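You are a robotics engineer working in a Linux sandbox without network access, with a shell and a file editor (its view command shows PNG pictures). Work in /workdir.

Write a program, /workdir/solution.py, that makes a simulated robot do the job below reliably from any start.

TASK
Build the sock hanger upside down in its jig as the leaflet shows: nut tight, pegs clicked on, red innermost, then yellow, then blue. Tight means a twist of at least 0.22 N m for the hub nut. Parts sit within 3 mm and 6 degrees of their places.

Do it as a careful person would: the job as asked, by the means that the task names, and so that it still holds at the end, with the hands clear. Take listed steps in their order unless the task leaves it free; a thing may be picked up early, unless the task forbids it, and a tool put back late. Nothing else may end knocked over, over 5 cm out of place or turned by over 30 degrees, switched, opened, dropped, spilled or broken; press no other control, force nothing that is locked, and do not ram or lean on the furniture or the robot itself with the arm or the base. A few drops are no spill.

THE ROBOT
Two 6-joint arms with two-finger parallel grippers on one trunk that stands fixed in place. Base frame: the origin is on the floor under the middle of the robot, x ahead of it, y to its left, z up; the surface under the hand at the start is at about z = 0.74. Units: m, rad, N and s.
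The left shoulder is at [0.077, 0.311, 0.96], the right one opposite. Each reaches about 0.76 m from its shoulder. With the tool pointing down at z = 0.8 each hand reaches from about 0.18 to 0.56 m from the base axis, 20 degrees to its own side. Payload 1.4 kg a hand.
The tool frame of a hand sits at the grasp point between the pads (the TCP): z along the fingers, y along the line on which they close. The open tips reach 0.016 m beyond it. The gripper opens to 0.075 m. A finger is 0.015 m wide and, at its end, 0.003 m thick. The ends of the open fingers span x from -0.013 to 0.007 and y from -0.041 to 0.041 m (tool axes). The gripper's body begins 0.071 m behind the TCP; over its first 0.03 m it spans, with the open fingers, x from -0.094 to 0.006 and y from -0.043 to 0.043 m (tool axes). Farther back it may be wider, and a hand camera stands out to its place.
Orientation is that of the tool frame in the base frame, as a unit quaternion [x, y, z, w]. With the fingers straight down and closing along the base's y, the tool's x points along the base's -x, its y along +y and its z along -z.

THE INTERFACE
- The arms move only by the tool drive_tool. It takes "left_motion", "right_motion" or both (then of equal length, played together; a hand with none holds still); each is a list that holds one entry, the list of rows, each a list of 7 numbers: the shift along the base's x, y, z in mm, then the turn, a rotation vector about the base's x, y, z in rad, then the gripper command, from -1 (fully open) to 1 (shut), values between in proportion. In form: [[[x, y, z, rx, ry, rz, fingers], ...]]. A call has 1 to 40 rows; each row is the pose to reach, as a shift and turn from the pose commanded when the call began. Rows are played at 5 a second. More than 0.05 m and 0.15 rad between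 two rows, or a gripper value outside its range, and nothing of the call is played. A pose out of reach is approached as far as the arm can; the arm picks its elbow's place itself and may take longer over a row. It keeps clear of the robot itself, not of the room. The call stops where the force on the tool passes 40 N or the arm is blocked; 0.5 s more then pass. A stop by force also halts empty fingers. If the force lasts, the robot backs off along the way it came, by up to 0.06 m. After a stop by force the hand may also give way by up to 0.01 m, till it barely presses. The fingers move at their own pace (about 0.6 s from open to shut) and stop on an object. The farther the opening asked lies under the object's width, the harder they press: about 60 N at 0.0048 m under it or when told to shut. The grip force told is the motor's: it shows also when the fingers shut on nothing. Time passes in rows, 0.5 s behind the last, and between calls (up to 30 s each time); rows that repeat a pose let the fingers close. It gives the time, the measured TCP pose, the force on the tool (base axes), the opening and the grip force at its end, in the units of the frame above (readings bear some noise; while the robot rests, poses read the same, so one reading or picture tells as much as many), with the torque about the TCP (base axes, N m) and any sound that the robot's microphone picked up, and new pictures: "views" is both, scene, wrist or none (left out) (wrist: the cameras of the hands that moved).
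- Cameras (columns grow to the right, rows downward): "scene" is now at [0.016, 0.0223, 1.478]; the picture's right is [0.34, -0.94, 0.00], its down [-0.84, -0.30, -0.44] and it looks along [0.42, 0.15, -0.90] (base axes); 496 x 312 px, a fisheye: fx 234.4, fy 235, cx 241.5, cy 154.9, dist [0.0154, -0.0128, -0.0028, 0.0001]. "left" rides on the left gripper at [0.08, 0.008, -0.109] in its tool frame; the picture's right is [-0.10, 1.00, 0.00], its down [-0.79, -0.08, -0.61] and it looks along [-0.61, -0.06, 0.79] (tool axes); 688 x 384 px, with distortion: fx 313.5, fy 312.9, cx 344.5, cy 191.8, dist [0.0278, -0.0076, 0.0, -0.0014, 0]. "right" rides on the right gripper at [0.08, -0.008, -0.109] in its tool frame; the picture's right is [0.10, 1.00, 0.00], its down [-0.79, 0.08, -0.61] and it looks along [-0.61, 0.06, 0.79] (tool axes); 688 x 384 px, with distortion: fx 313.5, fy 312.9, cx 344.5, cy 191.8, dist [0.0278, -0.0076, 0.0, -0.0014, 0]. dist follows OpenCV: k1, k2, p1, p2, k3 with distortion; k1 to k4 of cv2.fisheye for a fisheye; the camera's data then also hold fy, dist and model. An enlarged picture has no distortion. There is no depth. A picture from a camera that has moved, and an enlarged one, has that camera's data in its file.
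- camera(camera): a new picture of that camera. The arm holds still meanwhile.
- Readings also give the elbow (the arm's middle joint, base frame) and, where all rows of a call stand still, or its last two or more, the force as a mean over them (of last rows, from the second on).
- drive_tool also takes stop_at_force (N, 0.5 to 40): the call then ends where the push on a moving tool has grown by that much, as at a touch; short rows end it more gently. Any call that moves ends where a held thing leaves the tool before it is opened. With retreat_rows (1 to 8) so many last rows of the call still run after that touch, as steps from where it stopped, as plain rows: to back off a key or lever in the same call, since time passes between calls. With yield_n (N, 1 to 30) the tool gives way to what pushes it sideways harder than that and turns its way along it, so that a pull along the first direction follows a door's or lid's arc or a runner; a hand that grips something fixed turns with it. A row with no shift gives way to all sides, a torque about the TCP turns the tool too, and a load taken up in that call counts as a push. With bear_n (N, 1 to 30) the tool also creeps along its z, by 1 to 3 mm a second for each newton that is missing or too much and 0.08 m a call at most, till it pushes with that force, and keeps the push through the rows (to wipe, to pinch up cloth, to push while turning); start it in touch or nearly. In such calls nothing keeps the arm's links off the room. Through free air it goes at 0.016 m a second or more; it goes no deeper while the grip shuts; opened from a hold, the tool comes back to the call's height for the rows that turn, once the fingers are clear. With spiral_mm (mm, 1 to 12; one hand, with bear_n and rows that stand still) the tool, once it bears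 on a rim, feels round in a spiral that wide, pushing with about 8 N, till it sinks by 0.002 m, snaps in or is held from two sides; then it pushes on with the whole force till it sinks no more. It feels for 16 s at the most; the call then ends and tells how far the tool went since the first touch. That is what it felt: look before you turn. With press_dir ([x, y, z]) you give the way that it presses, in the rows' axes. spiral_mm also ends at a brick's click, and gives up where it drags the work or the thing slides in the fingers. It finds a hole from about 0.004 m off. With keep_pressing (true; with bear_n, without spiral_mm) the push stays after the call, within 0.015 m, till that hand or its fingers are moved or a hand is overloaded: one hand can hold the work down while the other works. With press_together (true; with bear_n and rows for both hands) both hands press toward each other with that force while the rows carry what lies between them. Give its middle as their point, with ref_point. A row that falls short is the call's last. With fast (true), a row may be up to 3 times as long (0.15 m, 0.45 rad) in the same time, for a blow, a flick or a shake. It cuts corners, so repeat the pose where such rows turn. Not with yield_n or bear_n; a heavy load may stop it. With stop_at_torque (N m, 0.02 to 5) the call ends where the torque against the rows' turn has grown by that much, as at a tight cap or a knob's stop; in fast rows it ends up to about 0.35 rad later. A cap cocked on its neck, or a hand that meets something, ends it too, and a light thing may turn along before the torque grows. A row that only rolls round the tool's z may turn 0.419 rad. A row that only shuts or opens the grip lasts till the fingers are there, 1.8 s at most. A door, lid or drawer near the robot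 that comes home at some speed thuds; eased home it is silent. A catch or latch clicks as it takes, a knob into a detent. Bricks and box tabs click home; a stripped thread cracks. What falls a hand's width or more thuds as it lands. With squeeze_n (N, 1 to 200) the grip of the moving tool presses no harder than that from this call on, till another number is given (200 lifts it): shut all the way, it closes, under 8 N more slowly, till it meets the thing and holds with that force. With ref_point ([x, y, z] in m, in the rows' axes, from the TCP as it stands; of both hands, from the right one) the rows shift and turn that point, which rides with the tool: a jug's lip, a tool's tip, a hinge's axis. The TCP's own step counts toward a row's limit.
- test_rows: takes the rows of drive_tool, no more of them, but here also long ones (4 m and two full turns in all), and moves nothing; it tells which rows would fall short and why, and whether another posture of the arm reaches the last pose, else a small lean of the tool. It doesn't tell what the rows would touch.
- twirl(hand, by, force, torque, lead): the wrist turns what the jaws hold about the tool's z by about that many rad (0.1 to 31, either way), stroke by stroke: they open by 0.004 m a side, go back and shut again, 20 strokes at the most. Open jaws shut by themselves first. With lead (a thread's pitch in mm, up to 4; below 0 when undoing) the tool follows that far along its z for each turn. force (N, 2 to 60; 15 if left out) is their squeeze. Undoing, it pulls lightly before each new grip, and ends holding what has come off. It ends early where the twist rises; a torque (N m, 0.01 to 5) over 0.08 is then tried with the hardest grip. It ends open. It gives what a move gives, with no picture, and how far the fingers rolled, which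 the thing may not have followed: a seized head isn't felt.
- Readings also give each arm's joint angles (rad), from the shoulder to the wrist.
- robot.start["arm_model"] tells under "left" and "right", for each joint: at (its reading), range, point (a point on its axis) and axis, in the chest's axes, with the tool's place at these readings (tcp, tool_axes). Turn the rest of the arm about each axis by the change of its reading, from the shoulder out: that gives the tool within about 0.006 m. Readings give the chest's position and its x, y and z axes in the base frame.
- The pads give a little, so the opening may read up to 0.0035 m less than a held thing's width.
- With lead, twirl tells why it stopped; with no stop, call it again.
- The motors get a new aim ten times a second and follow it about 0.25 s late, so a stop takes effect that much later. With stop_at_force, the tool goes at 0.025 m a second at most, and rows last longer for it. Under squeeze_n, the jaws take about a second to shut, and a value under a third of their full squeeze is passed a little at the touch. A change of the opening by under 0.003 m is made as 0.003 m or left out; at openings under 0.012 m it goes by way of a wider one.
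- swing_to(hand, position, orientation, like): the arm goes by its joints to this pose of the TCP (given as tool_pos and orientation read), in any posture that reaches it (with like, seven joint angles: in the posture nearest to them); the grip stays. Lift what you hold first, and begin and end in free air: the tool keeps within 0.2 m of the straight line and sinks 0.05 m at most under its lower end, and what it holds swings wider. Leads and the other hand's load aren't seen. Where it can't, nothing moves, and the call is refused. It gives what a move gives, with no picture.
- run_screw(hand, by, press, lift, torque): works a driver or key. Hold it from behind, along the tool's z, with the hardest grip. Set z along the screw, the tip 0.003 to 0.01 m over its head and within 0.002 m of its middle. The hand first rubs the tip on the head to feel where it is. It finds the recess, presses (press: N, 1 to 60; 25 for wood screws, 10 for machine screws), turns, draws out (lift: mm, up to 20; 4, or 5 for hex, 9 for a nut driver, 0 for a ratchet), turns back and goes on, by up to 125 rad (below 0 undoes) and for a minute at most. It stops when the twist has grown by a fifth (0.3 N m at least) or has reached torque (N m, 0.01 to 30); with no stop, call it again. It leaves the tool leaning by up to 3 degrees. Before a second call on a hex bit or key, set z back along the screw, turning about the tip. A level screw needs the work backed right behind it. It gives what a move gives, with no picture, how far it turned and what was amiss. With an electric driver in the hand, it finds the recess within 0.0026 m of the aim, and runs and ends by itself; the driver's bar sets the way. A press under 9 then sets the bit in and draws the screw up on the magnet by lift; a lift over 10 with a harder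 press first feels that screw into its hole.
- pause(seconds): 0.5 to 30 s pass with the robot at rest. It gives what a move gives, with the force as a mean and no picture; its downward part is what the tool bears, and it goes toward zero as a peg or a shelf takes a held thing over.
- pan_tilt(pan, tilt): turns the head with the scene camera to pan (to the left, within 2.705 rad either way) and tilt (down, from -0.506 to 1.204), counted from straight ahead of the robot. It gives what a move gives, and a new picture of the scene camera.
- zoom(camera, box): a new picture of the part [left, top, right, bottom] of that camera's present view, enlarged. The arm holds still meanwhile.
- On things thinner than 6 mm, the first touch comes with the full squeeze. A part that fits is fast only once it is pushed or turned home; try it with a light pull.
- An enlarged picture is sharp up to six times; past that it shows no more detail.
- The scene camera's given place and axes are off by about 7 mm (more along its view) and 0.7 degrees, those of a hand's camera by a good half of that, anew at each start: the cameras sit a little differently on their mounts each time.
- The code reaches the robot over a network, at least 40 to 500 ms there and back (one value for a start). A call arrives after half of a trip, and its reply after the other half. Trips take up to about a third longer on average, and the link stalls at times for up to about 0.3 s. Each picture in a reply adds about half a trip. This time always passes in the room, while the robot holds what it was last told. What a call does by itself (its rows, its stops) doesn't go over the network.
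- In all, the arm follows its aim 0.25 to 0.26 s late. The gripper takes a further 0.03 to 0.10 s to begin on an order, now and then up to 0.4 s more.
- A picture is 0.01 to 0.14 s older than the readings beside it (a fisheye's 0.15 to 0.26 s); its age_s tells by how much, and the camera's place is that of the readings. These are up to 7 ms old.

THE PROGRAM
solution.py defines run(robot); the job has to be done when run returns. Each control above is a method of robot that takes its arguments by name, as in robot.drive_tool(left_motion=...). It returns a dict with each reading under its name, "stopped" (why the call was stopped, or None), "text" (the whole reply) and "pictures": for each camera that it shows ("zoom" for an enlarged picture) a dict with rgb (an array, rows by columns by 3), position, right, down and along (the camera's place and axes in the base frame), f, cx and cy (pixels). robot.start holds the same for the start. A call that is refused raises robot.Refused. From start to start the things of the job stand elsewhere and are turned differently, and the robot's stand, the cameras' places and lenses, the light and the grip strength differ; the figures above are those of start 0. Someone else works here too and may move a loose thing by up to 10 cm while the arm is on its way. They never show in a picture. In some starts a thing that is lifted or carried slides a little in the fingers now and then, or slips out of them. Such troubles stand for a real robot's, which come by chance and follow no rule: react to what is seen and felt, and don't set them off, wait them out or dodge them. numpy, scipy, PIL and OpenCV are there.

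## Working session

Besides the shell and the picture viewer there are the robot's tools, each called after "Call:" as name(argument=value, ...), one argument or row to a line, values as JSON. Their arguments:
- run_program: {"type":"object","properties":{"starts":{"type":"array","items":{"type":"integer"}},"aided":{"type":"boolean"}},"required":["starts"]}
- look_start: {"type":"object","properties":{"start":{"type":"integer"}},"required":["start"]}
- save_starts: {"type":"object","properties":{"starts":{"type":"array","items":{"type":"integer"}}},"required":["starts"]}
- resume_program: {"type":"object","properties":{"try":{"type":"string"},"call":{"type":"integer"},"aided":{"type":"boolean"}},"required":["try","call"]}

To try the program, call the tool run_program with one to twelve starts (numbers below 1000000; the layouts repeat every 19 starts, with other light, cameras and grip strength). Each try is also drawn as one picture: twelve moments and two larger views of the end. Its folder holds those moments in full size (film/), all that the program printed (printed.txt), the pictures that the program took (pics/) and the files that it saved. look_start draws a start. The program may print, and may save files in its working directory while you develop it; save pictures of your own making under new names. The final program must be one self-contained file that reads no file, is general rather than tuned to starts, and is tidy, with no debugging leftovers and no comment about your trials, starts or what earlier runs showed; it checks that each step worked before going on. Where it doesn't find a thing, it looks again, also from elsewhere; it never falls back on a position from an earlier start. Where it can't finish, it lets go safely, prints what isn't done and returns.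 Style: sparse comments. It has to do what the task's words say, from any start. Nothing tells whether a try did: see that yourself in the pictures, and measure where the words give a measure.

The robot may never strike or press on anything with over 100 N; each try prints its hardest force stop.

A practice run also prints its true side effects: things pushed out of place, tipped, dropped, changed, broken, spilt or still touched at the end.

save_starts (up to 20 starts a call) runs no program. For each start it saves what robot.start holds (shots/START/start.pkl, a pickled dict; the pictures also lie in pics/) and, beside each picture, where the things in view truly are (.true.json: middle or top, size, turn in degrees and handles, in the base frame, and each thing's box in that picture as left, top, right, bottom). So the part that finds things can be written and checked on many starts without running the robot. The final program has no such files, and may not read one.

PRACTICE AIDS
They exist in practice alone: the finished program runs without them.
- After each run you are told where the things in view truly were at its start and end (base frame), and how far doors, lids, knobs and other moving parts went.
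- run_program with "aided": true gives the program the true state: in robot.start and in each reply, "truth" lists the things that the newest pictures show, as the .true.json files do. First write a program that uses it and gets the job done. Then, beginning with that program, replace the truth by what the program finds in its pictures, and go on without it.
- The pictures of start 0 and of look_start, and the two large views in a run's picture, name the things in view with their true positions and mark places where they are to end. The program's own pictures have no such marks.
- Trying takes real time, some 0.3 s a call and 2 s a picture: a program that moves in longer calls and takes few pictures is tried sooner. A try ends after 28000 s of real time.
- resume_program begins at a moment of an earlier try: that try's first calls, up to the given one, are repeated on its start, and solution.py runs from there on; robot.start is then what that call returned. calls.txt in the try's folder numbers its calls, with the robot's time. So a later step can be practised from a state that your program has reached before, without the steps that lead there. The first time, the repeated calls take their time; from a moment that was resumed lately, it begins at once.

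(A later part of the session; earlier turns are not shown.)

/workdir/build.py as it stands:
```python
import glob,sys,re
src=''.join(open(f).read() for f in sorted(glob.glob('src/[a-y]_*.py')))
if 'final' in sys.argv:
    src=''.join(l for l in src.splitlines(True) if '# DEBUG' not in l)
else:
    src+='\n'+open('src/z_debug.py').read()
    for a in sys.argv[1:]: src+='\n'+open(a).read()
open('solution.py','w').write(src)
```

View /workdir/v/a.jpg

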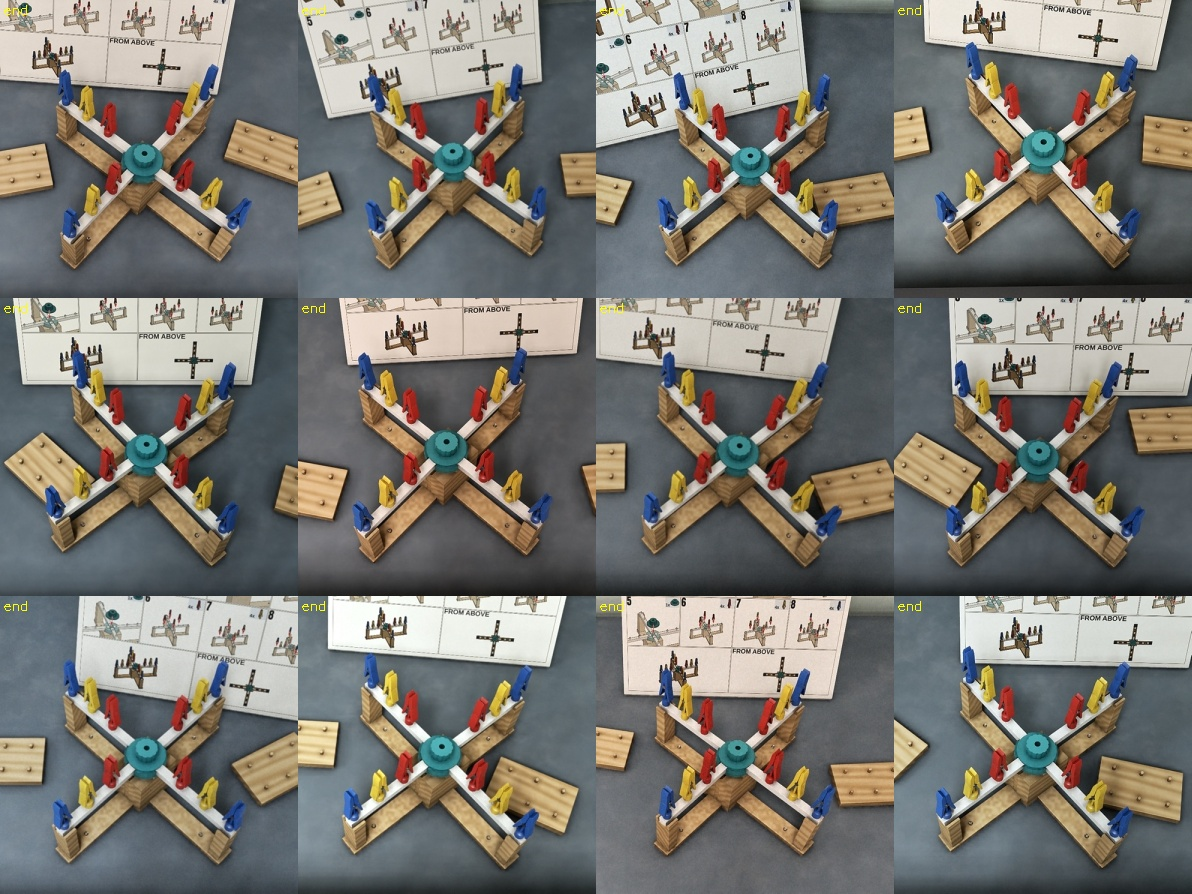

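```bash
cd /workdir && python3 build.py final && wc solution.py && sed -n 1,490p solution.py
```

```text
  2506  16236 126938 solution.py
"""Builds the sock hanger upside down in its jig: hook, hub, four arms, nut, then red, yellow and blue pegs.

The head's camera finds the parts. Each hand then measures itself, its load and the seat by fitting models to the
edges in its own camera's pictures.
"""
from collections import Counter, namedtuple
from contextlib import suppress
from functools import partial
from itertools import combinations, islice, product

import cv2
import numpy as np
from scipy.linalg import block_diag
from scipy.optimize import linear_sum_assignment
from scipy.spatial import ConvexHull
from scipy.spatial.transform import Rotation

MM = 1e-3
DEG = np.pi / 180
UP = np.array([0., 0., 1.])


# ---------------------------------------------------------------- poses

def unit(v):
    v = np.asarray(v, float)
    return v / np.maximum(np.linalg.norm(v, axis=-1, keepdims=True), 1e-12)


def pose(p=(0, 0, 0), R=None):
    T = np.eye(4)
    T[:3, 3] = p
    if R is not None:
        T[:3, :3] = R
    return T


def shift(x=0., y=0., z=0.):
    return pose((x, y, z))


def turn(x=0., y=0., z=0.):
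    return pose(R=cv2.Rodrigues(np.array([x, y, z], float))[0])


def flat(x, y, z, yaw):
    return shift(x, y, z) @ turn(z=yaw)


def inv(T):
    return pose(-T[:3, :3].T @ T[:3, 3], T[:3, :3].T)


def apply(T, X):
    return np.asarray(X, float) @ T[:3, :3].T + T[:3, 3]


def rotvec(R):
    return Rotation.from_matrix(R[:3, :3]).as_rotvec()


def twist(v):
    return shift(*v[:3]) @ turn(*v[3:])


def untwist(T):
    return np.r_[T[:3, 3], rotvec(T)]


def yaw_of(T):
    return np.arctan2(T[1, 0], T[0, 0])


def lean_of(T):
    return np.arccos(np.clip(T[2, 2], -1, 1))


def wrap(a, period=2 * np.pi):
    return (a + period / 2) % period - period / 2


# ---------------------------------------------------------------- shapes (in mm)

def box(x0, x1, y0, y1, z0, z1):
    return np.array([[x, y, z] for x in (x0, x1) for y in (y0, y1) for z in (z0, z1)], float)


def prism(profile, axis, a, b):
    return np.array([np.insert(np.array(p, float), axis, c) for p in profile for c in (a, b)])


def circle(r, z, x=0., y=0., n=24):
    a = np.arange(n) * 2 * np.pi / n
    return np.c_[x + r * np.cos(a), y + r * np.sin(a), np.full(n, z)]


def lathe(profile, x=0., y=0., n=24):
    return np.vstack([circle(r, z, x, y, n) for r, z in profile])


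def spun(points, quarter):
    return apply(turn(z=quarter * np.pi / 2), points)


def hull_edges(points):
    hull = ConvexHull(points)
    planes = hull.equations
    edges = []
    for i, (face, others) in enumerate(zip(hull.simplices, hull.neighbors)):
        for k, j in enumerate(others):
            if j > i and planes[i, :3] @ planes[j, :3] < 0.9995:
                edges.append((*np.delete(face, k), i, j))
    keep = np.unique(np.round(planes / [1, 1, 1, 100], 4), axis=0, return_index=True)[1]
    return planes[keep], [(a, b, planes[i, :3], planes[j, :3]) for a, b, i, j in edges]


class Model:
    """A union of convex solids, with points along its edges; rims are the outlines of holes.

    Of a dark body only the silhouette shows."""

    def __init__(self, solids, rims=(), step=2.5, dark=False):
        self.dark = dark
        planes, edges, base = [], [], 0
        for points in solids:
            p, e = hull_edges(points)
            planes.append(p)
            edges += [(a + base, b + base, m, n, m @ n < 0.85) for a, b, m, n in e]
            base += len(points)
        for points, normal in rims:
            k = len(points)
            edges += [(base + i, base + (i + 1) % k, normal, normal, True) for i in range(k)]
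            base += k
        self.solids = [s * MM for s in solids]
        self.corners = np.vstack(list(solids) + [r[0] for r in rims]) * MM
        self.planes = np.vstack(planes) * [1, 1, 1, MM]
        self.first = np.cumsum([0] + [len(p) for p in planes[:-1]])
        a, b, m, n, sharp = (np.array(c) for c in zip(*edges))
        span = self.corners[b] - self.corners[a]
        length = np.linalg.norm(span, axis=1)
        count = np.maximum(1, np.round(length / (step * MM)).astype(int))
        e = np.repeat(np.arange(len(a)), count)
        t = (np.concatenate([np.arange(c) for c in count]) + 0.5) / count[e]
        X = self.corners[a[e]] + t[:, None] * span[e]
        is_rim = np.all(m[e] == n[e], axis=1)
        keep = is_rim | self.creased(X, unit(span[e]), m[e], sharp[e])
        e, t = e[keep], t[keep]
        self.X, self.tangent = X[keep], unit(span[e])
        self.m, self.n, self.sharp = m[e], n[e], sharp[e]
        self.length = (length / count)[e]
        self.centre = (self.corners.min(0) + self.corners.max(0)) / 2
        self.radius = np.linalg.norm(self.corners - self.centre, axis=1).max()

    def distance(self, X):
        d = X @ self.planes[:, :3].T + self.planes[:, 3]
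        return np.maximum.reduceat(d, self.first, axis=1).min(1)

    def creased(self, X, tangent, normal, sharp):
        """False for edges that lie buried, or in the joint between two flush solids."""
        side = np.cross(tangent, normal)
        angles = (np.arange(36) + 0.5) * np.pi / 18
        inside = sum((self.distance(X + 0.25 * MM * (np.cos(a) * normal + np.sin(a) * side)) < 0) * 1
                     for a in angles)
        return (np.abs(inside - 18) > 3 * sharp) & (inside < 34)

    def hides(self, eye, X, grow=-0.15 * MM):
        """Whether the body lies between the eye and the points (all in its own frame)."""
        d0 = (self.planes[:, :3] @ eye + self.planes[:, 3] - grow).astype(np.float32)
        slope = (X - eye).astype(np.float32) @ self.planes[:, :3].T.astype(np.float32)
        slope[slope == 0] = 1e-12
        t = -d0 / slope
        enter = np.maximum.reduceat(np.where(slope < 0, t, -np.inf), self.first, axis=1)
        leave = np.minimum.reduceat(np.where(slope > 0, t, np.inf), self.first, axis=1)
        return ((enter < leave) & (enter < 1) & (leave > 0)).any(1)

    def outline(self, eye):
        """Indices of the edge points that may show from the eye."""
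        a = np.einsum('ij,ij->i', eye - self.X, self.m) > 0
        b = np.einsum('ij,ij->i', eye - self.X, self.n) > 0
        if not self.dark:
            return np.flatnonzero((a != b) | (a & b & self.sharp))
        i = np.flatnonzero(a != b)
        ray = self.X[i] - eye
        aside = 0.5 * MM * unit(np.cross(self.tangent[i], ray))
        return i[self.hides(eye, eye + 3 * (ray + aside), 0) != self.hides(eye, eye + 3 * (ray - aside), 0)]


# ---------------------------------------------------------------- pictures

class Picture:
    def __init__(self, data):
        self.rgb = np.ascontiguousarray(data['rgb'])
        self.h, self.w = self.rgb.shape[:2]
        axes = np.array([data['right'], data['down'], data['along']], float).T
        self.told = pose(data['position'], Rotation.from_matrix(axes).as_matrix())
        self.f = np.array([data['f'], data.get('fy', data['f'])], float)
        self.c = np.array([data['cx'], data['cy']], float)
        self.dist = np.array(data['dist'], float) if 'dist' in data else None
        self.fisheye = data.get('model') == 'fisheye'
        self.soft = cv2.GaussianBlur(self.rgb.astype(np.float32), (0, 0), 0.8)
        self.tone = np.log(self.soft + 25)
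        self.maps = None

    def project(self, X):
        X = np.atleast_2d(X)
        p = X[:, :2] / np.maximum(X[:, 2:], 1e-3)
        if self.dist is not None:
            k, r2 = self.dist, (p ** 2).sum(1, keepdims=True)
            if self.fisheye:
                r = np.sqrt(r2) + 1e-9
                t = np.arctan(r)
                p = p / r * t * (1 + k[0] * t**2 + k[1] * t**4 + k[2] * t**6 + k[3] * t**8)
            else:
                r2 = np.minimum(r2, 3)
                xy = 2 * p[:, :1] * p[:, 1:]
                p = p * (1 + k[0] * r2 + k[1] * r2**2) + xy * k[[2, 3]] + (r2 + 2 * p**2) * k[[3, 2]]
        return p * self.f + self.c

    def rays(self, uv):
        uv = np.array(uv, float).reshape(-1, 1, 2)
        K = np.array([[self.f[0], 0, self.c[0]], [0, self.f[1], self.c[1]], [0, 0, 1]])
        if self.fisheye:
            p = cv2.fisheye.undistortPoints(uv, K, self.dist)
        else:
            p = cv2.undistortPoints(uv, K, self.dist)
        return np.c_[p.reshape(-1, 2), np.ones(len(uv))]

    def holds(self, uv, margin=0):
        return ((uv >= margin) & (uv <= [self.w - 1 - margin, self.h - 1 - margin])).all(-1)

    def sample(self, image, uv):
        uv = uv.astype(np.float32)
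        return cv2.remap(image, uv[..., 0], uv[..., 1], cv2.INTER_LINEAR, borderMode=cv2.BORDER_REPLICATE)

    def contrast(self, uv, normal, reach):
        """The colour step across each edge point, at whole pixels from -reach to reach along its normal."""
        s = np.arange(-reach - 1, reach + 2)[None, :, None]
        along = normal[:, None, ::-1] * [-1, 1]
        line = uv[:, None] + s * normal[:, None]
        value = sum(self.sample(self.soft, line + k * along) for k in (-3, -1.5, 0, 1.5, 3)) / 5
        step = (value[:, 2:] - value[:, :-2]) / 2 / (value.mean((1, 2), keepdims=True) + 25)
        grey = step.mean(2, keepdims=True)
        return np.sqrt((grey[..., 0] * (1 if reach < 7 else 0.3)) ** 2 + 2 * ((step - grey) ** 2).sum(2))

    def nearest_edges(self, uv, normal, reach):
        g = self.contrast(uv, normal, reach)
        s = np.arange(-reach + 1, reach)
        mid = g[:, 1:-1]
        peak = (mid >= g[:, :-2]) & (mid > g[:, 2:])
        merit = peak * mid / (mid + 0.05) * np.exp(-(s / (0.75 * reach)) ** 2)
        k, i = merit.argmax(1), np.arange(len(g))
        a, b, c = g[i, k], g[i, k + 1], g[i, k + 2]
        offset = s[k] + np.clip(0.5 * (a - c) / np.minimum(a - 2 * b + c, -1e-9), -0.5, 0.5)
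        return offset, peak[i, k] * b ** 2 / (b ** 2 + 0.02 ** 2)

    def oriented(self):
        """Edge strength (0 to 1) across each of eight directions."""
        if self.maps is None:
            gx, gy = (cv2.Sobel(self.tone, cv2.CV_32F, *d) / 8 for d in ((1, 0), (0, 1)))
            gx, gy = (np.dstack([g.mean(2), 1.4 * (g - g.mean(2, keepdims=True))]) for g in (gx, gy))
            xx, xy, yy = (gx * gx).sum(2), (gx * gy).sum(2), (gy * gy).sum(2)
            maps = []
            for a in np.arange(8) * np.pi / 8:
                g = np.maximum(0, np.cos(2 * a) * (xx - yy) + 2 * np.sin(2 * a) * xy).astype(np.float32)
                maps.append(g / (xx + yy + 0.025 ** 2))
            self.maps = np.array(maps) ** 2
        return self.maps


# ---------------------------------------------------------------- the parts (in mm, z up from their feet)

def jig_model():
    solids = [box(-175, 175, -15.9, 15.9, 0, 9), box(-15.9, 15.9, -175, 175, 0, 9), box(-38, 38, -30, 30, 0, 9)]
    for q in (0, 2):
        cheek = prism([(4.15, 9), (30, 9), (30, 78), (6.5, 78), (4.15, 74.8)], 0, -38, 38)
        solids += [spun(s, q) for s in (cheek, box(28.9, 38, -4.15, 4.15, 9, 74.8), box(-11.6, 11.6, 20.1, 30, 78, 83))]
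    rail = np.array([(8.1, 86.5), (13.85, 86.5), (13.85, 95), (10.35, 95), (8.1, 90.9)])
    for q in range(4):
        solids.append(spun(box(150.4, 170, -13.85, 13.85, 9, 86.5), q))
        solids += [spun(prism(rail * [s, 1], 0, 150.4, 170), q) for s in (1, -1)]
    return Model(solids, step=3)


def hook_model():
    b = np.arange(12) * np.pi / 6
    rings = [np.c_[(24 + 3.45 * np.cos(b)) * np.sin(t), 3.45 * np.sin(b), -36 + (24 + 3.45 * np.cos(b)) * np.cos(t)]
             for t in np.linspace(0.41, 5.23, 14)]
    bend = np.vstack([rings[0], np.c_[np.zeros(12), 3.45 * np.sin(b), -11.8 + 3.45 * np.cos(b)]])
    solids = [box(-13.6, 13.6, -13.6, 13.6, 0, 4.8), lathe([(4, 4.8), (4, 32), (3, 33)], n=16),
              lathe([(3.45, 0), (3.45, -14.3)], n=16), bend] + [np.vstack(rings[i:i + 2]) for i in range(13)]
    return Model(solids, step=2)


def hub_model():
    def sector(w, z):
        a = np.linspace(np.arcsin(w / 32), np.arccos(w / 32), 7)
        return np.r_[np.c_[32 * np.cos(a), 32 * np.sin(a), np.full(7, z)], [[w, w, z]]]

    solids = [lathe([(32, 0), (32, 4)], n=48), lathe([(8.6, 4), (8.6, 15.1)])]
    for q in range(4):
        solids.append(spun(np.vstack([sector(7.6, 4), sector(7.6, 13), sector(8.95, 15.1)]), q))
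        solids.append(spun(lathe([(3, 4), (3, 13.1), (2.1, 14)], HUB_PIN, 0, 12), q))
    return Model(solids, [(circle(4.55, 15.1), UP)], step=2)


def arm_model():
    solids = [box(-80, 80, -7, 7, 0, 12)] + [lathe([(2.95, 12), (2.95, 20.2), (2.2, 21)], x, 0, 12) for x in STUDS]
    return Model(solids, [(circle(3.45, 12, ARM_HOLE, 0, 16), UP)], step=2)


def nut_model():
    solids = [lathe([(29, 0), (29, 3)], n=48), lathe([(16, 3), (16, 20)], n=32)]
    return Model(solids, [(circle(4.2, 20), UP)], step=2)


def peg_model():
    solids = [lathe([(6.9, 0), (6.9, 12.3)], n=16), box(-1.5, 1.5, -2.8, 2.8, 12.3, 44.2)]
    for q in (0, 2):
        solids.append(spun(prism([(9.5, 16.8), (12.3, 16.8), (7.3, 44.2), (1.3, 44.2)], 1, -5.9, 5.9), q))
        solids.append(spun(prism([(0, 44.2), (7.3, 44.2), (6.35, 66), (3.95, 74.1), (0, 69.8)], 1, -5.9, 5.9), q))
    solids.append(lathe([(3.25, -6.35), (3.25, 6.35)], n=12)[:, [0, 2, 1]] + [0, 0, 43.3])
    return Model([s * 1.008 for s in solids], step=2)


def finger_model(side):
    levels = [(16, 5.9, -4.7, 0, 2.8), (4.3, 6, -15.2, 0, 4.8), (-11, 6.1, -29, 0.8, 7.5), (-25, 6, -41.6, 1.7, 13.2),
              (-39.7, 6, -56.3, 1.6, 19.4), (-51, 6.2, -89.4, 2.1, 23.8), (-60.4, 3.2, -91.7, 2.5, 25.1)]
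    cuts = [box(back, front, side * inner, side * outer, z, z)[::2] for z, front, back, inner, outer in levels]
    return Model([np.vstack(cuts[k:k + 2]) for k in range(len(cuts) - 1)], step=2, dark=True)


STUDS, ARM_HOLE, HUB_PIN = (-20, 25, 70), -68, 22
JIG, HOOK, HUB, ARM, NUT, PEG = jig_model(), hook_model(), hub_model(), arm_model(), nut_model(), peg_model()
RACK = Model([box(-41.8, 41.8, -65.8, 65.8, 0, 14)], step=3)
RACK_PLACES = [shift(x * 22.5 * MM, y * 44 * MM, 14 * MM) for x in (-1, 1) for y in (-1, 0, 1)]
FINGERS = {1: finger_model(1), -1: finger_model(-1)}
PALM = Model([box(-94, 7, -45, 45, -85, -60), lathe([(31, -85), (31, -175)], -44, 0, 12),
              box(-94, -70, -20, 20, -103, -85)], step=8)
TRUNK = np.array([[(-90, -450, 795), (160, 450, 857)], [(-90, -80, 700), (95, 80, 1600)],
                  [(-90, 245, 862), (115, 355, 1010)], [(-90, -355, 862), (115, -245, 1010)]]) * MM
# The plate that carries the arms, as it blocks the view of the head and of the hands.
LEDGE = Model([box(-90, 160, -420, 420, 860, 872)], step=100)
PLATE = Model([box(-90, 155, -434, 434, 795, 857)], step=100)


# ---------------------------------------------------------------- fitting models to pictures

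def spread(*sd):
    """A covariance from standard deviations in mm (x, y, z) and degrees (about x, y, z)."""
    return np.diag((np.array(sd, float) * np.repeat([MM, DEG], 3)) ** 2)


def adjoint(T):
    R, (x, y, z) = T[:3, :3], T[:3, 3]
    return np.block([[R, np.array([[0, -z, y], [z, 0, -x], [-y, x, 0]]) @ R], [np.zeros((3, 3)), R]])


def moved_spread(cov, T):
    """The covariance of a pose error, restated from the frame T into its parent frame."""
    A = adjoint(T)
    return A @ cov @ A.T


EXACT = spread(*[0.01] * 6)


class Body:
    """Models that move as one. Without cov it is fixed; a riding body is placed in the camera's frame."""

    def __init__(self, parts, T, cov=None, rides=False, weight=1.0):
        self.parts = parts if isinstance(parts, list) else [(parts, np.eye(4))]
        self.T, self.prior, self.cov, self.rides, self.weight = T, T, cov, rides, weight
        self.match = self.seen = 0.0

    def in_camera(self, camera):
        return self.T if self.rides else inv(camera) @ self.T


def unhidden(X, hiders):
    """Which points (camera frame) no model hides."""
    free = np.ones(len(X), bool)
    ray, far = unit(X), np.linalg.norm(X, axis=1)
    for model, T in hiders:
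        c = apply(T, model.centre)
        near = free & (np.linalg.norm(np.cross(ray, c), axis=1) < model.radius) & (far > ray @ c - model.radius)
        if near.any():
            back = inv(T)
            free[near] = ~model.hides(back[:3, 3], apply(back, X[near]))
    return free


def placed(bodies, camera):
    return [(m, b.in_camera(camera) @ T) for b in bodies for m, T in b.parts]


def edge_points(picture, camera, bodies):
    """For each body the edge points in view: place and tangent in its own frame, and length."""
    hiders, found = placed(bodies, camera), []
    for b in bodies:
        rows = [np.zeros((0, 7))]
        for m, T in b.parts if b.weight else ():
            M = b.in_camera(camera) @ T
            i = m.outline(inv(M)[:3, 3])
            X = apply(M, m.X[i])
            i = i[(X[:, 2] > 0.03) & picture.holds(picture.project(X), 3)]
            i = i[unhidden(apply(M, m.X[i]), hiders)]
            rows.append(np.c_[apply(T, m.X[i]), m.tangent[i] @ T[:3, :3].T, m.length[i]])
        found.append(np.vstack(rows))
    return found


def project_edges(picture, M, rows):
    X = apply(M, rows[:, :3])
    uv = picture.project(X)
    along = (picture.project(X + 1e-4 * rows[:, 3:6] @ M[:3, :3].T) - uv) / 1e-4
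    weight = np.minimum(1.5, np.linalg.norm(along, axis=1) * rows[:, 6] / 6)
    return X, uv, unit(along)[:, ::-1] * [-1, 1], weight


def fit(pictures, camera, camera_cov, bodies, reaches=(10, 7, 5, 4, 3, 3), expected=None):
    """Moves the camera and the free bodies so that their edges meet those in the pictures."""
    free = [b for b in bodies if b.cov is not None]
    start = [camera if expected is None else expected] + [b.prior for b in free]
    prior = block_diag(*[np.linalg.inv(c) for c in [camera_cov] + [b.cov for b in free]])
    n = len(prior)
    for k, reach in enumerate(reaches):
        if k % 3 == 0:
            points = [edge_points(p, camera, bodies) for p in pictures]
        rows = [np.zeros((0, n + 4))]
        for picture, per_body in zip(pictures, points):
            px = max(3, int(reach * min(1, picture.f[0] / 600) ** 0.7))
            for j, (b, edges) in enumerate(zip(bodies, per_body)):
                if not len(edges):
                    continue
                M = b.in_camera(camera)
                X, uv, normal, length = project_edges(picture, M, edges)
                offset, sure = picture.nearest_edges(uv, normal, px)
                G = np.stack([((picture.project(X + 1e-5 * e) - uv) * normal).sum(1) for e in np.eye(3)], 1) / 1e-5
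                J = np.zeros((len(X), n))
                if not b.rides:
                    J[:, :6] = -np.c_[G, np.cross(X, G)]
                if b.cov is not None:
                    at, G = 6 + 6 * free.index(b), G @ M[:3, :3]
                    J[:, at:at + 6] = np.c_[G, np.cross(edges[:, :3], G)]
                rows.append(np.c_[J, offset, sure, length * picture.holds(uv, 2), np.full(len(X), j)])
        rows = np.vstack(rows)
        J, (offset, sure, length, owner) = rows[:, :n], rows[:, n:].T
        weight = sure * length * np.array([b.weight for b in bodies])[owner.astype(int)] / 2.5
        back = np.concatenate([untwist(inv(T) @ T0) for T, T0 in zip([camera] + [b.T for b in free], start)])
        x = np.zeros(n)
        for scale in reach * np.array([0.5, 0.35, 0.25, 0.2, 0.2]):
            w = weight / (1 + ((offset - J @ x) / scale) ** 2) ** 1.5
            info = (J.T * w) @ J + prior
            x = np.linalg.solve(info, (J.T * w) @ offset + prior @ back)
        camera = camera @ twist(x[:6])
        for i, b in enumerate(free):
            b.T = b.T @ twist(x[6 + 6 * i:12 + 6 * i])
    cov = np.linalg.inv(info)
    good = sure * length * np.exp(-((offset - J @ x) / 1.3) ** 2)
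    for j, b in enumerate(bodies):
        b.seen = length[owner == j].sum()
        b.match = good[owner == j].sum() / max(b.seen, 1)
    for i, b in enumerate(free):
        b.post = cov[6 + 6 * i:12 + 6 * i, 6 + 6 * i:12 + 6 * i]
    return camera, cov[:6, :6]


def slide(picture, camera, bodies, targets, span):
    """The turn of the camera that best lays the targets' edges on the picture's, within span pixels."""
    found = [project_edges(picture, b.in_camera(camera), e)
             for b, e in zip(bodies, edge_points(picture, camera, bodies)) if b in targets and len(e)]
    if not found:
        return np.eye(4)
    _, uv, normal, weight = (np.concatenate(c) for c in zip(*found))
    maps = np.pad(picture.oriented(), ((0, 0), (span + 2, span + 2), (span + 2, span + 2)), constant_values=0.15)
    way = np.round(np.arctan2(normal[:, 1], normal[:, 0]) / np.pi * 8).astype(int) % 8
    score = np.zeros((2 * span + 1,) * 2, np.float32)
    for (u, v), k, w in zip(np.round(uv).astype(int) + 2, way, weight):
        score += w * maps[k, v:v + 2 * span + 1, u:u + 2 * span + 1]
    grid = np.arange(-span, span + 1) / span
    score = cv2.GaussianBlur(score, (0, 0), 1.5) * (1 - 0.1 * (grid[:, None] ** 2 + grid ** 2))
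    step = np.array(cv2.minMaxLoc(score)[3]) - span
    a, b = unit(picture.rays([uv.mean(0), uv.mean(0) + step]))
    return turn(*np.cross(b, a))


# ---------------------------------------------------------------- an arm with its hand and camera

JOINTS = [0, 1, 3, 4, 5, 6]
STIFFNESS = np.array([80., 80., 80., 10., 10., 10.])
```

```bash
cd /workdir && grep -v "# DEBUG" src/j_job.py | sed -n 1,345p
```

```text
# ---------------------------------------------------------------- planning the moves

class Seat:
    """How a part goes on: its mouth engages so many mm above its place, and the hand comes in from `rise` mm above."""

    def __init__(self, mouth, lift, rise, tolerance, doubt):
        self.mouth, self.lift, self.rise = np.array(mouth) * MM, lift * MM, rise * MM
        self.tolerance, self.doubt = np.array(tolerance), spread(*doubt)


SEATS = {HOOK: Seat((0, 0, -63), 63, 80, (1.2, 0.7, 2.5, 1, 1.5, 1), (0.8, 0.6, 0.15, 0.2, 0.2, 1)),
         HUB: Seat((0, 0, 0), 28, 44, (0.45, 0.45, 2, 1, 1, 0.8), (0.7, 0.7, 0.15, 0.3, 0.3, 2)),
         ARM: Seat((ARM_HOLE, 0, 0), 10, 28, (0.5, 0.5, 2, 1.2, 0.8, 0.5), (0.5, 0.6, 0.15, 0.4, 0.1, 0.3)),
         NUT: Seat((0, 0, 0), 12, 30, (0.45, 0.45, 2, 0.8, 0.8, 10), (0.5, 0.5, 0.3, 0.3, 0.3, 1)),
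         PEG: Seat((0, 0, 0), 9, 26, (0.5, 0.5, 2, 1.2, 1.2, 1.5), (0.5, 0.5, 0.3, 0.5, 0.5, 2))}
Way = namedtuple('Way', 'cost away which')


def cheapest(options):
    return min(options, key=lambda option: option[0])


class Planner(Seeker):
    def __init__(self, robot):
        super().__init__(robot)
        self.tried, self.target = Counter(), None

    def holds(self, model, makeshift=False):
        return list(product(self.hands, GRASPS[model] + MAKESHIFTS.get(model, []) * makeshift))

    def stations(self, room, model, poses, holds, rise=0.03):
        """The best way for each hand and grasp that can serve one of the poses."""
        found = {}
        for hand, grasp in holds:
            ways = [Way(way[0] + 12 * self.screened(T, T @ grasp.T @ hand.lens), way[1], k)
                    for k, T in enumerate(poses) for way in [station(hand, room, T, grasp, model, rise)] if way]
            if ways:
                found[hand, grasp] = cheapest(ways)
        return found

    def screened(self, T, camera):
        """How much of a part's foot the pegs on the hanger hide from a camera."""
        marks = apply(inv(camera) @ T, np.vstack([circle(9, z, n=6) for z in (5, 25)]) * MM)
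        return 1 - unhidden(marks, [(PEG, inv(camera) @ t.T) for t in self.things if t.fixed and t.model is PEG]).mean()

    def puts(self, room, model, poses):
        ways = self.stations(room, model, poses, self.holds(model), SEATS[model].rise)
        return {hold: way for hold, way in ways.items() if way.cost < cheapest(ways.values()).cost + 5}

    def picks(self, thing, makeshift=False, without=()):
        model = thing.model
        ways = self.stations(self.room(thing, *without), model, alike(model, thing.T), self.holds(model, makeshift))
        return {hold: way._replace(cost=way.cost + hold[1].cost + 0.5 * self.tried[hold] ** 2) for hold, way in ways.items()}

    def blind(self, hand, grasp, model):
        """Whether the hand's camera misses the mouth of a part that is held this way."""
        back = inv(grasp.T @ hand.lens)
        X = apply(back, [SEATS[model].mouth - 0.004 * UP])
        return abs(X[0, 1] / X[0, 2]) > 0.58 or not unhidden(X, [(m, back @ grasp.T @ T) for m, T in hand.parts(grasp.width)])[0]

    def choose(self, things, puts):
        """Pairs things with places, whose stations are given; returns the next thing, place, hold and pick, or None."""
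        picks = [self.picks(t) for t in things]
        costs, holds = np.full((len(picks), len(puts)), 50.0), {}
        for (i, pick), (j, put) in product(enumerate(picks), enumerate(puts)):
            for hold in filter(put.get, pick):
                cost = pick[hold].cost + put[hold].cost + 0.7 * self.blind(*hold, things[i].model)
                if cost < costs[i, j]:
                    costs[i, j], holds[i, j] = cost, hold
        pairs = [p for p in zip(*linear_sum_assignment(costs)) if p in holds]
        if not pairs:
            return None
        i, j = min(pairs, key=lambda p: (holds[p][0] is not self.active, -costs[p]))
        return things[i], j, holds[i, j], picks[i][holds[i, j]]

    def take(self, thing, hold, way):
        thing.T = alike(thing.model, thing.T)[way.which]
        self.tried[hold] += 1
        self.target = thing
        self.use(hold[0])
        self.pick(hold[0], thing, hold[1])

    def free_spots(self, model, rest, room, count):
        """Bare spots of the table for a part that rests this way, each with a cost for what stands around it."""
        for x, y, yaw in self.rng.uniform((0.22, -0.55, 0), (0.56, 0.55, 2 * np.pi), (count, 3)):
            spot = flat(x, y, TABLE, yaw)
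            outline = apply(spot @ rest, SKINS[model]) * [1, 1, 0] + (TABLE + 1.4 * WIDE) * UP
            if outline[:, 0].min() > 0.21 and room.depth(outline, WIDE) < 0 \
                    and outside(self.laid_out, outline).max() < 0.04 and outside(self.table, outline).max() < -0.04:
                around = circle(model.radius + 0.04, TABLE + 0.028, *outline.mean(0)[:2], 12)
                yield spot, 5 * np.mean([room.depth(X[None], WIDE) > 0 for X in around])

    def layovers(self, model, room, picks, rest, shun):
        """Spots to which one of the picks can bring a part: each with its cost, hold and way."""
        holds = sorted((hold for hold in picks if hold[1].seated.clears(model, rest)), key=lambda hold: picks[hold].cost)[:40]
        for spot, crowding in self.free_spots(model, rest, room, 2500 if holds else 0):
            if not shun or np.linalg.norm(spot[:2, 3] - shun.T[:2, 3]) > 0.16:
                ways = self.stations(room, model, alike(model, spot @ rest), {(hand, grasp.seated) for hand, grasp in holds})
                options = [(picks[hold].cost + way.cost + crowding, spot, hold, way)
                           for hold in holds for way in [ways.get((hold[0], hold[1].seated))] if way]
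                if options:
                    yield cheapest(options)

    def detour(self, thing, puts, shun=None):
        """Lays a thing down so that it can be taken to one of the places, or else be stood up by a further move."""
        model, room, picks, rests = thing.model, self.room(thing), self.picks(thing, True), releases(thing.kind)
        direct = {h: min(put[h].cost for put in puts if h in put) for h in self.holds(model) if any(h in put for put in puts)}
        upright, options = rests[0][1], []
        righting = [T for T, end in rests if end is upright]
        for rest, settled in rests:
            onward = direct if settled is upright or model is HOOK else \
                {h: 25 for h in self.holds(model, True) if any(h[1].seated.clears(model, T) for T in righting)}
            holds, good = [h for h in onward if h[1].clears(model, settled)], 0
            for cost, spot, hold, way in islice(self.layovers(model, room, picks, rest, shun), 150 if holds else 12):
                again = self.stations(room, model, alike(model, spot @ settled), holds)
                then = [pick.cost + h[1].cost + onward[h] for h, pick in again.items()]
                cost += 2 * (rest is not settled) + (min(then) + 3 / len(then) if then else 50 * (not shun))
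                options.append((cost, hold, alike(model, spot @ rest)[way.which], way.away, spot @ settled))
                good += bool(then)
                if good > 12:
                    break
        if not options:
            return False
        cost, hold, T, away, settled = cheapest(options)
        self.take(thing, hold, picks[hold])
        self.lay_down(hold[0], T, away)
        thing.T = settled
        return True

    def make_room(self, thing):
        """Moves one of the loose parts that keep the hands from a thing."""
        spot = apply(thing.T, thing.model.centre)
        others = [t for t in self.things if t is not thing and not t.fixed and t.model is not RACK
                  and np.linalg.norm(t.T[:2, 3] - spot[:2]) < 0.1 + t.model.radius]
        groups = (group for n in range(len(others)) for group in combinations(others, n + 1) if self.picks(thing, True, group))
        return any(self.detour(other, [], shun=thing) for other in next(groups, ()))

    def put_aside(self, hand):
        """Lays down what the hand holds, however it sits in the fingers."""
        thing, room, options = hand.held, self.room(), []
        thing.grasp = Grasp(inv(thing.in_hand), thing.grasp.width / MM, 10)
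        fingers = apply(thing.grasp.T, hand_skin(thing.grasp.opening))
        for (rest, settled), tipping in product(releases(thing.kind), (0, 0.2, 0.4, 0.6)):
            for spot, crowding in self.free_spots(thing.model, rest, room, 700):
                T = spot @ rest @ turn(*self.rng.normal(0, tipping, 3))
                low = apply(T, SKINS[thing.model])[:, 2].min()
                drop = max(0, low - apply(T, fingers)[:, 2].min() + 1.5 * MM)
                T = shift(z=TABLE - low + drop) @ T
                way = station(hand, room, T, thing.grasp, thing.model)
                if way:
                    askew, far = np.linalg.norm(T[2, :3] - settled[2, :3]), np.linalg.norm(T[:2, 3] - hand.tool()[:2, 3])
                    options.append((way[0] + crowding + 6 * askew + 2 * lean_of(settled) + 200 * drop + 2 * far, T, way[1]))
        if not options:
            raise Trouble(f'there is no place to lay the {thing.name} down')
        self.lay_down(hand, *cheapest(options)[1:])


# ---------------------------------------------------------------- the job

HOOK_LEVEL, HUB_LEVEL, ARM_LEVEL, TOP_LEVEL = (TABLE + z * MM for z in (78, 83, 87, 99))
LEVELS = {HOOK: HOOK_LEVEL, HUB: HUB_LEVEL, ARM: ARM_LEVEL, NUT: TOP_LEVEL}
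PITCH = 1.25 * MM
NUT_TWIST = 0.42
HOPS = [(0, 0)] * 2 + [p[:2] for p in circle(1.3, 0, n=5)] + [p[:2] for p in circle(2.4, 0, n=5)]


def quarter(k):
    return turn(z=k * np.pi / 2)


def bedded(T, bed):
    return np.abs(apply(inv(bed) @ T, [0.07, 0, 0])[1:]).max() < 4.5 * MM


def hung(bed, swing, droop):
    """The pose of an arm that has swung out of its bed about the stem, and droops from its pin (degrees)."""
    pin = shift(x=(ARM_HOLE - HUB_PIN) * MM) @ turn(z=swing * DEG) @ shift(x=HUB_PIN * MM)
    return bed @ pin @ shift(z=abs(droop) * 0.18 * MM) @ turn(y=droop * DEG) @ shift(x=-ARM_HOLE * MM)


class Job(Planner):
    def prepare(self):
        for hand in self.hands:
            known = self.find_fingers(hand)
            hand.follow([PARKED])
            if not known:
                self.find_fingers(hand)
        self.first_survey()
        for hand in self.hands[::-1]:
            self.use(hand)
            self.calibrate(hand)
        if any(self.missing().values()):
            self.survey_again()

    # ------------------------------------------------------------ where the parts go

    def on_stem(self, z, yaw):
        return flat(*apply(self.named('hook', True)[0].T, [0, 0, 0.03])[:2], z, yaw)

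    def arm_place(self, hub, k):
        cradle = apply(self.jig.T @ quarter(k), [0.16, 0, 0])
        pins = [apply(hub.T @ quarter(j), np.array([HUB_PIN, 0, 14]) * MM) for j in range(4)]
        pin = min(pins, key=lambda p: np.linalg.norm(p - cradle))
        return flat(*pin[:2], ARM_LEVEL, np.arctan2(*(cradle - pin)[1::-1])) @ shift(x=-ARM_HOLE * MM)

    def peg_place(self, arm, stud, k):
        return flat(*apply(arm.T, np.array([stud, 0, 20]) * MM)[:2], TOP_LEVEL, yaw_of(arm.T)) @ quarter(k)

    def places(self, name):
        """For each place of such a part: the part under it, and functions that give its equivalent poses."""
        yaws = yaw_of(self.jig.T) + np.arange(4) * np.pi / 2
        if name == 'hook':
            return [(None, [partial(flat, *self.jig.T[:2, 3], HOOK_LEVEL, yaw) for yaw in yaws[::2]])]
        if name == 'hub':
            return [(hook, [partial(self.on_stem, HUB_LEVEL, yaw) for yaw in yaws]) for hook in self.named('hook', True)]
        if name == 'arm':
            return [(hub, [partial(self.arm_place, hub, k)]) for hub in self.named('hub', True) for k in range(4)]
        if name == 'nut':
            poses = [partial(self.on_stem, TOP_LEVEL, yaw_of(T)) for T in alike(NUT, np.eye(4))]
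            return [(hook, poses) for hook in self.named('hook', True)]
        stud = STUDS[PEG_COLOURS.index(name.split()[0])]
        return [(arm, [partial(self.peg_place, arm, stud, k) for k in (0, 2)]) for arm in self.named('arm', True)]

    # ------------------------------------------------------------ putting a part on

    def hanger(self):
        return [t for t in self.things if t.fixed and t.model in LEVELS]

    def line_up(self):
        """The hanger's parts shift within their play, but they lie level, and each arm hangs on its pin."""
        for part in self.hanger():
            T = flat(*part.T[:2, 3], LEVELS[part.model], yaw_of(part.T))
            if part.model is ARM:
                T = T @ shift(x=apply(inv(T), self.named('hub', True)[0].T[:3, 3])[0] + (HUB_PIN - ARM_HOLE) * MM)
            self.relocate(part, T)
            part.doubt = SEATS[part.model].doubt

    def look_at_seat(self, hand, base, close=None):
        """Measures the parts of the hanger, above all the base, which takes the held part."""
        groups = {part: [t for t in self.things if part in (t, t.stand)] for part in self.hanger()}
        bodies = {part: Body([(t.model, inv(part.T) @ t.T) for t in group], part.T, part.doubt) for part, group in groups.items()}
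        self.look(hand, list(bodies.values()), sum(groups.values(), []), close)
        for part, body in bodies.items():
            if body.match > (0.45 if part is base else 0.6):
                self.relocate(part, body.T)
                part.doubt = body.post + 0.05 * SEATS[part.model].doubt

    def engage(self, hand, place, base, away):
        """Brings the held part's mouth onto what it goes on, and presses it home."""
        thing, room = hand.held, self.room()
        model, seat, heard = thing.model, SEATS[thing.model], hand.snaps
        for attempt, hop in enumerate(HOPS):
            def aim(ease):
                if not station(hand, room, place(), Grasp(inv(thing.in_hand), thing.grasp.width / MM, 6), model, seat.rise, 0):
                    raise Trouble(f'the {thing.name} has slid too far in the fingers')
                goal = shift(*np.array(hop) * MM) @ place()
                return self.aim_at(hand, goal, seat.mouth, seat.lift, (3 + ease) * MM, ease * seat.tolerance)

            self.line_up()
            spot = apply(shift(z=seat.lift) @ place(), seat.mouth)
            if attempt < 2:
                hover = pose(away) @ place()
                peep = attempt or model in (HUB, NUT)
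                self.carry(hand, self.peephole(hand, hover, spot) if peep else hover)
                self.look_at_seat(hand, base, apply(hand.tool(), [0, 0, 0.03]) if model is HOOK else spot if peep else None)
                if model is PEG:
                    self.line_up()
            aim(3)
            for _ in range(3):
                self.look_at_seat(hand, base, spot)
                if aim(1):
                    break
            self.sink(hand, place(), seat.mouth, seat.lift - 4 * MM)
            if self.click_on(hand, place(), heard) if model is PEG else self.slide_on(hand, place()):
                return
            self.back_off(hand, max(0.012, seat.lift + 6 * MM - self.height(hand, place(), seat.mouth)) * UP)
            if model is PEG and hand.snaps > heard:
                # A late click: the hanger has risen with the peg.
                self.press(hand, place(), seat.mouth, 0, 7)
                return
        raise Trouble(f'the {thing.name} would not go on')

    def slide_on(self, hand, goal):
        model = hand.held.model
        seat = SEATS[model]
        sunk = seat.lift - self.press(hand, goal, seat.mouth, seat.lift - 6 * MM, 2)
        if model is NUT:
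            return sunk > 2.3 * MM
        return sunk > 3.5 * MM and self.press(hand, goal, seat.mouth, 0, 3) < 4.5 * MM

    def click_on(self, hand, goal, heard):
        """Presses ever harder till a click is heard, unless the peg stays high or slides off the stud."""
        for force in (7, 14, 21, 27, 33):
            left = self.press(hand, goal, np.zeros(3), (3 if force < 10 else -2) * MM, force) / MM
            aside = np.linalg.norm(self.offset(hand, goal)[:2]) / MM
            if hand.snaps > heard:
                return True
            straight, askew = (7.9, 5.5) if force < 10 else (6.5, 2.9)
            if aside > 4 or left > (askew if aside > 1.9 else straight):
                break
        return False

    def sits(self, thing, goal):
        off = np.abs(untwist(inv(goal) @ thing.T)) / np.repeat([MM, DEG], 3)
        return (off < [3.5, 3.5, {HOOK: 4, NUT: 3.5}.get(thing.model, 2.2), 4.5, 4.5, 360 if thing.model is NUT else 6]).all()

    def check(self, hand, thing, goal):
        """Looks whether a part that has been let go sits in its place; in doubt, from other sides too."""
        centre, bodies, stands = apply(goal, thing.model.centre), [], [None]
        for q in stands:
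            if q is not None:
                self.go(hand, q)
            body = Body(thing.model, goal, spread(1, 1, 2, 2, 2, 3))
            self.look(hand, [body], [thing], centre)
            off, thing.T = untwist(inv(goal) @ body.T), body.T
            if body.match > 0.45 and self.sits(thing, goal):
                sure = SEATS[thing.model].doubt * 4
                thing.T, thing.fixed = goal @ twist(sure @ np.linalg.solve(sure + body.post, off) * [1, 1, 0, 0, 0, 1]), True
                return
            bodies.append(body)
            if q is None:
                stands += self.viewpoints(hand, goal[:3, 3] + 0.01 * UP, 0.22, 2)
        body = max(bodies, key=lambda b: b.match)
        thing.T = body.T
        raise (Trouble if body.match > 0.55 else Lost)(f'the {thing.name} does not sit in its place')

    def mount(self, name, places):
        model, things = KINDS[name].model, self.named(name, False)
        astray = [t for t in things if t.T[2, 3] > HOOK_LEVEL - 0.01]
        for thing, (_, poses) in product(astray, places):
            if model is not NUT and any(self.sits(thing, f()) for f in poses):
                thing.fixed = True
                return
        room = self.room(*astray)
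        goals = [[f() for f in poses] for _, poses in places]
        puts = [self.sweeps(room, poses) if model is NUT else self.puts(room, model, poses) for poses in goals]
        things = astray or things
        plan = self.choose(things, puts)
        if plan is None:
            self.target = things[0]
            if not (any(self.detour(thing, puts) for thing in things) or any(map(self.make_room, things))):
                raise Lost(f'the {name} lies where it cannot be taken')
            return
```

```bash
cd /workdir && grep -v "# DEBUG" src/j_job.py | sed -n 346,700p
```

```text
        thing, j, hold, pick = plan
        hand, put, (base, poses) = hold[0], puts[j][hold], places[j]
        first, span = put.which if model is NUT else (put.which, 0)
        place = poses[first]
        if model is NUT and astray and np.linalg.norm(thing.T[:2, 3] - place()[:2, 3]) < 3 * MM and lean_of(thing.T) < 5 * DEG:
            thing.T, thing.grasp = flat(*thing.T[:3, 3], yaw_of(place())), hold[1]
            if self.strays(hand):
                self.loosen(hand, thing, yaw_of(place()), span)
                return self.rebed_arms(hand)
            self.reach(hand, thing, thing.grasp)
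        else:
            self.take(thing, hold, pick)
            self.engage(hand, place, base, put.away)
            thing.fixed = model is PEG
            self.let_go(hand)
            self.tried[hold] -= 1
        if model is NUT:
            try:
                self.screw_down(hand, thing, yaw_of(place()), span)
            finally:
                hand.relax()
                hand.set_grip(thing.grasp.opening, squeeze_n=200)
        self.back_off(hand, 0.035 * UP)
        if thing.fixed:
            thing.T, thing.stand = place(), base
        else:
            self.check(hand, thing, place())
        if model is NUT and self.strays(hand):
            thing.fixed = False
            raise Trouble('an arm has left its cradle')

    # ------------------------------------------------------------ the nut

    def sweeps(self, room, poses):
        """Ways to work the nut; each tells at which pose its stroke begins, and how long that is."""
        found = {}
        for hand, grasp in self.holds(NUT):
            ways = [station(hand, room, T, grasp, NUT, SEATS[NUT].rise) for T in poses] * 2
            rolls = [way and hand.solve(T @ grasp.T)[5] for way, T in zip(ways, poses * 2)]
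            options = [Way(max(w[0] for w in ways[k:k + n + 1]) + 20 / n, ways[k][1], (k, n * 2 * np.pi / len(poses)))
                       for k, n in product(range(len(poses)), range(3, 13))
                       if all(ways[k:k + n + 1]) and np.abs(np.diff(rolls[k:k + n + 1])).max() < 1]
            if options:
                found[hand, grasp] = cheapest(options)
        return found

    def arc(self, hand, nut, *marks):
        """Joint way points that take the fingers round the nut, by way of marks: pairs of a yaw and a rise."""
        path, q = [], hand.q
        for yaw, z in np.vstack([np.linspace(a, b, 2 + int(abs(b[0] - a[0]) / 0.055)) for a, b in zip(marks, marks[1:])]):
            q = hand.solve(flat(*nut.T[:3, 3] + z * UP, yaw) @ nut.grasp.T, q, slack=-0.02)
            if q is None:
                raise Trouble('a pose is out of reach')
            path.append(q)
        return path

    def come_round(self, hand, nut, yaw, span, to):
        """Opens the fingers, which stand somewhere on the stroke, and turns them to another yaw, well clear of the flange."""
        middle = yaw - span / 2
        now = middle + wrap(yaw_of(hand.tool() @ inv(nut.grasp.T)) - middle)
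        hand.relax()
        hand.set_grip(nut.grasp.opening, squeeze_n=200)
        hand.follow(self.arc(hand, nut, (now, 9 * MM), (to, 9 * MM), (to, MM)), 0.04)

    def tighten(self, hand, nut, yaw, span):
        """Turns on in small steps with the hardest grip, till the wrist's give shows the twist."""
        hand.align(np.eye(4), flat(*nut.T[:3, 3], yaw) @ nut.grasp.T, (1, 1, 1.2, 1.5, 1.5, 5), 4)
        hand.set_grip(0)
        path = self.arc(hand, nut, (yaw, 0), (yaw - span, 0))
        for before, q in zip(path, path[1:]):
            lead = hand.leading(np.where(np.abs(q - before) > 0.004, q - before, 0))
            hand.play([q + lead] * 2)
            torque = STIFFNESS[5] * abs(q[5] - hand.q[5])
            if torque > NUT_TWIST:
                return True
        return False

    def screw_down(self, hand, nut, yaw, span):
        nut.T = self.on_stem(min(nut.T[2, 3], TOP_LEVEL + 8 * MM), 0)
        last = np.inf
        for stroke in range(int(70 / span)):
            drop = min(PITCH * span / (2 * np.pi), nut.T[2, 3] - TOP_LEVEL)
            hand.set_grip(0, squeeze_n=14)
            stopped = hand.follow(self.arc(hand, nut, (yaw, 0), (yaw - span, -drop)), 0.033, push=-2.5 * UP, stop_at_torque=0.1)
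            nut.T[2, 3] -= drop
            self.come_round(hand, nut, yaw, span, yaw)
            if stopped or stroke % 3 == 0:
                body = Body(NUT, nut.T, spread(1, 1, 3, 2, 2, 1))
                self.look(hand, [body], [nut], nut.T[:3, 3])
                if body.match < 0.4 or lean_of(body.T) > 5 * DEG:
                    self.back_off(hand, 0.035 * UP)
                    raise Lost('the nut did not stay on the stem')
                z = body.T[2, 3]
                nut.T = flat(*body.T[:2, 3], max(z, TOP_LEVEL), 0)
                if z < TOP_LEVEL + 3.5 * MM and (stopped or z > last - 0.3 * MM):
                    if self.tighten(hand, nut, yaw, min(span, 1.2)):
                        return
                    self.come_round(hand, nut, yaw, span, yaw)
                last = z
        raise Trouble('the nut does not get tight')

    def loosen(self, hand, nut, yaw, span):
        """Undoes the nut far enough for the arms to tilt."""
        rise = PITCH * span / (2 * np.pi)
        self.reach(hand, nut, nut.grasp)
        for _ in range(round(min(2.5 * MM, TOP_LEVEL + 5.5 * MM - nut.T[2, 3]) / rise)):
            self.come_round(hand, nut, yaw, span, yaw - span)
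            hand.set_grip(0)
            hand.follow(self.arc(hand, nut, (yaw - span, 0), (yaw, rise)), 0.033)
            nut.T[2, 3] += rise
        hand.relax()
        hand.set_grip(nut.grasp.opening)
        self.back_off(hand, 0.035 * UP)

    # ------------------------------------------------------------ arms that have left their cradles

    def bed(self, arm):
        return min((place() for _, (place,) in self.places('arm')), key=lambda T: np.linalg.norm(T[:2, 3] - arm.T[:2, 3]))

    def strays(self, hand):
        """Looks at the arms under the nut from several sides; returns those that are out of their cradles."""
        def fitted(T):
            hole, edges = shift(x=ARM_HOLE * MM), []
            body = Body([(ARM, inv(hole))], T @ hole, spread(1, 1, 1, 1, 2, 2))
            for reaches, (pictures, camera, hiders) in product(((12, 8), (5, 3)), views):
                fit(pictures, camera, spread(0.3, 0.3, 0.3, 0.05, 0.05, 0.05), [body] + hiders, reaches)
                body.prior, body.cov = body.T, 2 * body.post
                edges.append((body.match * body.seen, body.seen))
            matched, seen = np.sum(edges[len(views):] + [(0, 30)], axis=0)
            return matched / seen, body.T @ inv(hole)

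        self.use(hand)
        arms, views, strays = self.named('arm', True), [], []
        for q in self.viewpoints(hand, self.jig.T[:3, 3] + 0.06 * UP, 0.28, 3, (0, -0.6, 0.6, -1.2, 1.2)):
            self.go(hand, q)
            pictures, camera, bodies = self.look(hand, [], arms)
            views.append((pictures, camera, [Body(b.parts, b.T, rides=b.rides, weight=0) for b in bodies]))
        for arm in arms:
            bed = self.bed(arm)
            found = [fitted(hung(bed, *angles)) for angles in product(range(-42, 43, 3), range(-4, 22, 4))]
            match, T = max(found, key=lambda f: f[0] + 0.14 * bedded(f[1], bed))
            if match > 0.42 and not bedded(T, bed):
                arm.T = T
                strays.append(arm)
            elif not bedded(arm.T, bed):
                arm.T = bed
        return strays

    def rebed(self, arm):
        """Lifts an arm that hangs on its pin over the rail, and lays it into its cradle."""
        bed, room = self.bed(arm), self.room(arm)
        picks = self.stations(room, ARM, [arm.T], [hold for hold in self.holds(ARM) if hold[1].T[0, 3] > 0.01])
        puts = self.stations(room, ARM, [bed], picks)
        if not puts:
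            raise Trouble('an arm hangs where it cannot be taken')
        hand, grasp = min(puts, key=lambda hold: picks[hold].cost + puts[hold].cost + hold[1].cost + (hold[0] is not self.active))
        self.use(hand)
        self.reach(hand, arm, grasp)
        hand.set_grip(0)
        swing = wrap(yaw_of(arm.T) - yaw_of(bed)) / DEG
        for T in hung(bed, swing, -5.5), hung(bed, 0, -5.5), bed:
            self.move(hand, T @ grasp.T, pace=0.005)
        arm.T = bed
        hand.relax()
        hand.set_grip(grasp.opening)
        self.back_off(hand, 0.035 * UP)

    def rebed_arms(self, hand):
        """The arms hold each other back by way of the hub, so this may take some rounds."""
        for _ in range(4):
            strays = self.strays(hand)
            if not strays:
                break
            for arm in strays:
                self.rebed(arm)

    # ------------------------------------------------------------ the whole of it

    def free_hand(self):
        """Returns whether something had to be laid down."""
        held = self.active and self.active.held
        if held:
            self.put_aside(self.active)
        return bool(held)

    def mount_all(self, name):
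        troubles = []
        for turns_left in range(PARTS[name] + 14, -1, -1):
            places = [(base, poses) for base, poses in self.places(name)
                      if all(np.linalg.norm(t.T[:2, 3] - poses[0]()[:2, 3]) > 0.01 for t in self.named(name, True))]
            if not places:
                return
            if not turns_left:
                raise Hopeless(troubles[-1] if troubles else f'a {name} could not be brought to its place')
            try:
                if self.free_hand() or troubles and isinstance(troubles[-1], Lost):
                    self.survey_again(self.target if len(troubles) % 2 == 0 else None)
                if not self.named(name, False):
                    self.survey_again()
                if not self.named(name, False):
                    raise Hopeless(f'no {name} was found')
                self.mount(name, places)
                troubles = []
            except Trouble as trouble:
                troubles.append(trouble)

    def stand_clear(self):
        for _ in range(3):
            try:
                self.free_hand()
                return self.use(None)
            except (Trouble, self.robot.Refused) as trouble:
                print(f'While clearing the hands: {trouble}.')


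def run(robot):
    job = Job(robot)
    try:
        job.prepare()
        for name in PARTS:
            job.mount_all(name)
        print('The sock hanger is built.')
    except (Trouble, Hopeless, robot.Refused) as trouble:
        left = [f'{n - len(job.named(name, True))} x {name}' for name, n in PARTS.items() if len(job.named(name, True)) < n]
        print(f'Stopped because {trouble}. Not fitted: {", ".join(left)}.')
    job.stand_clear()
```

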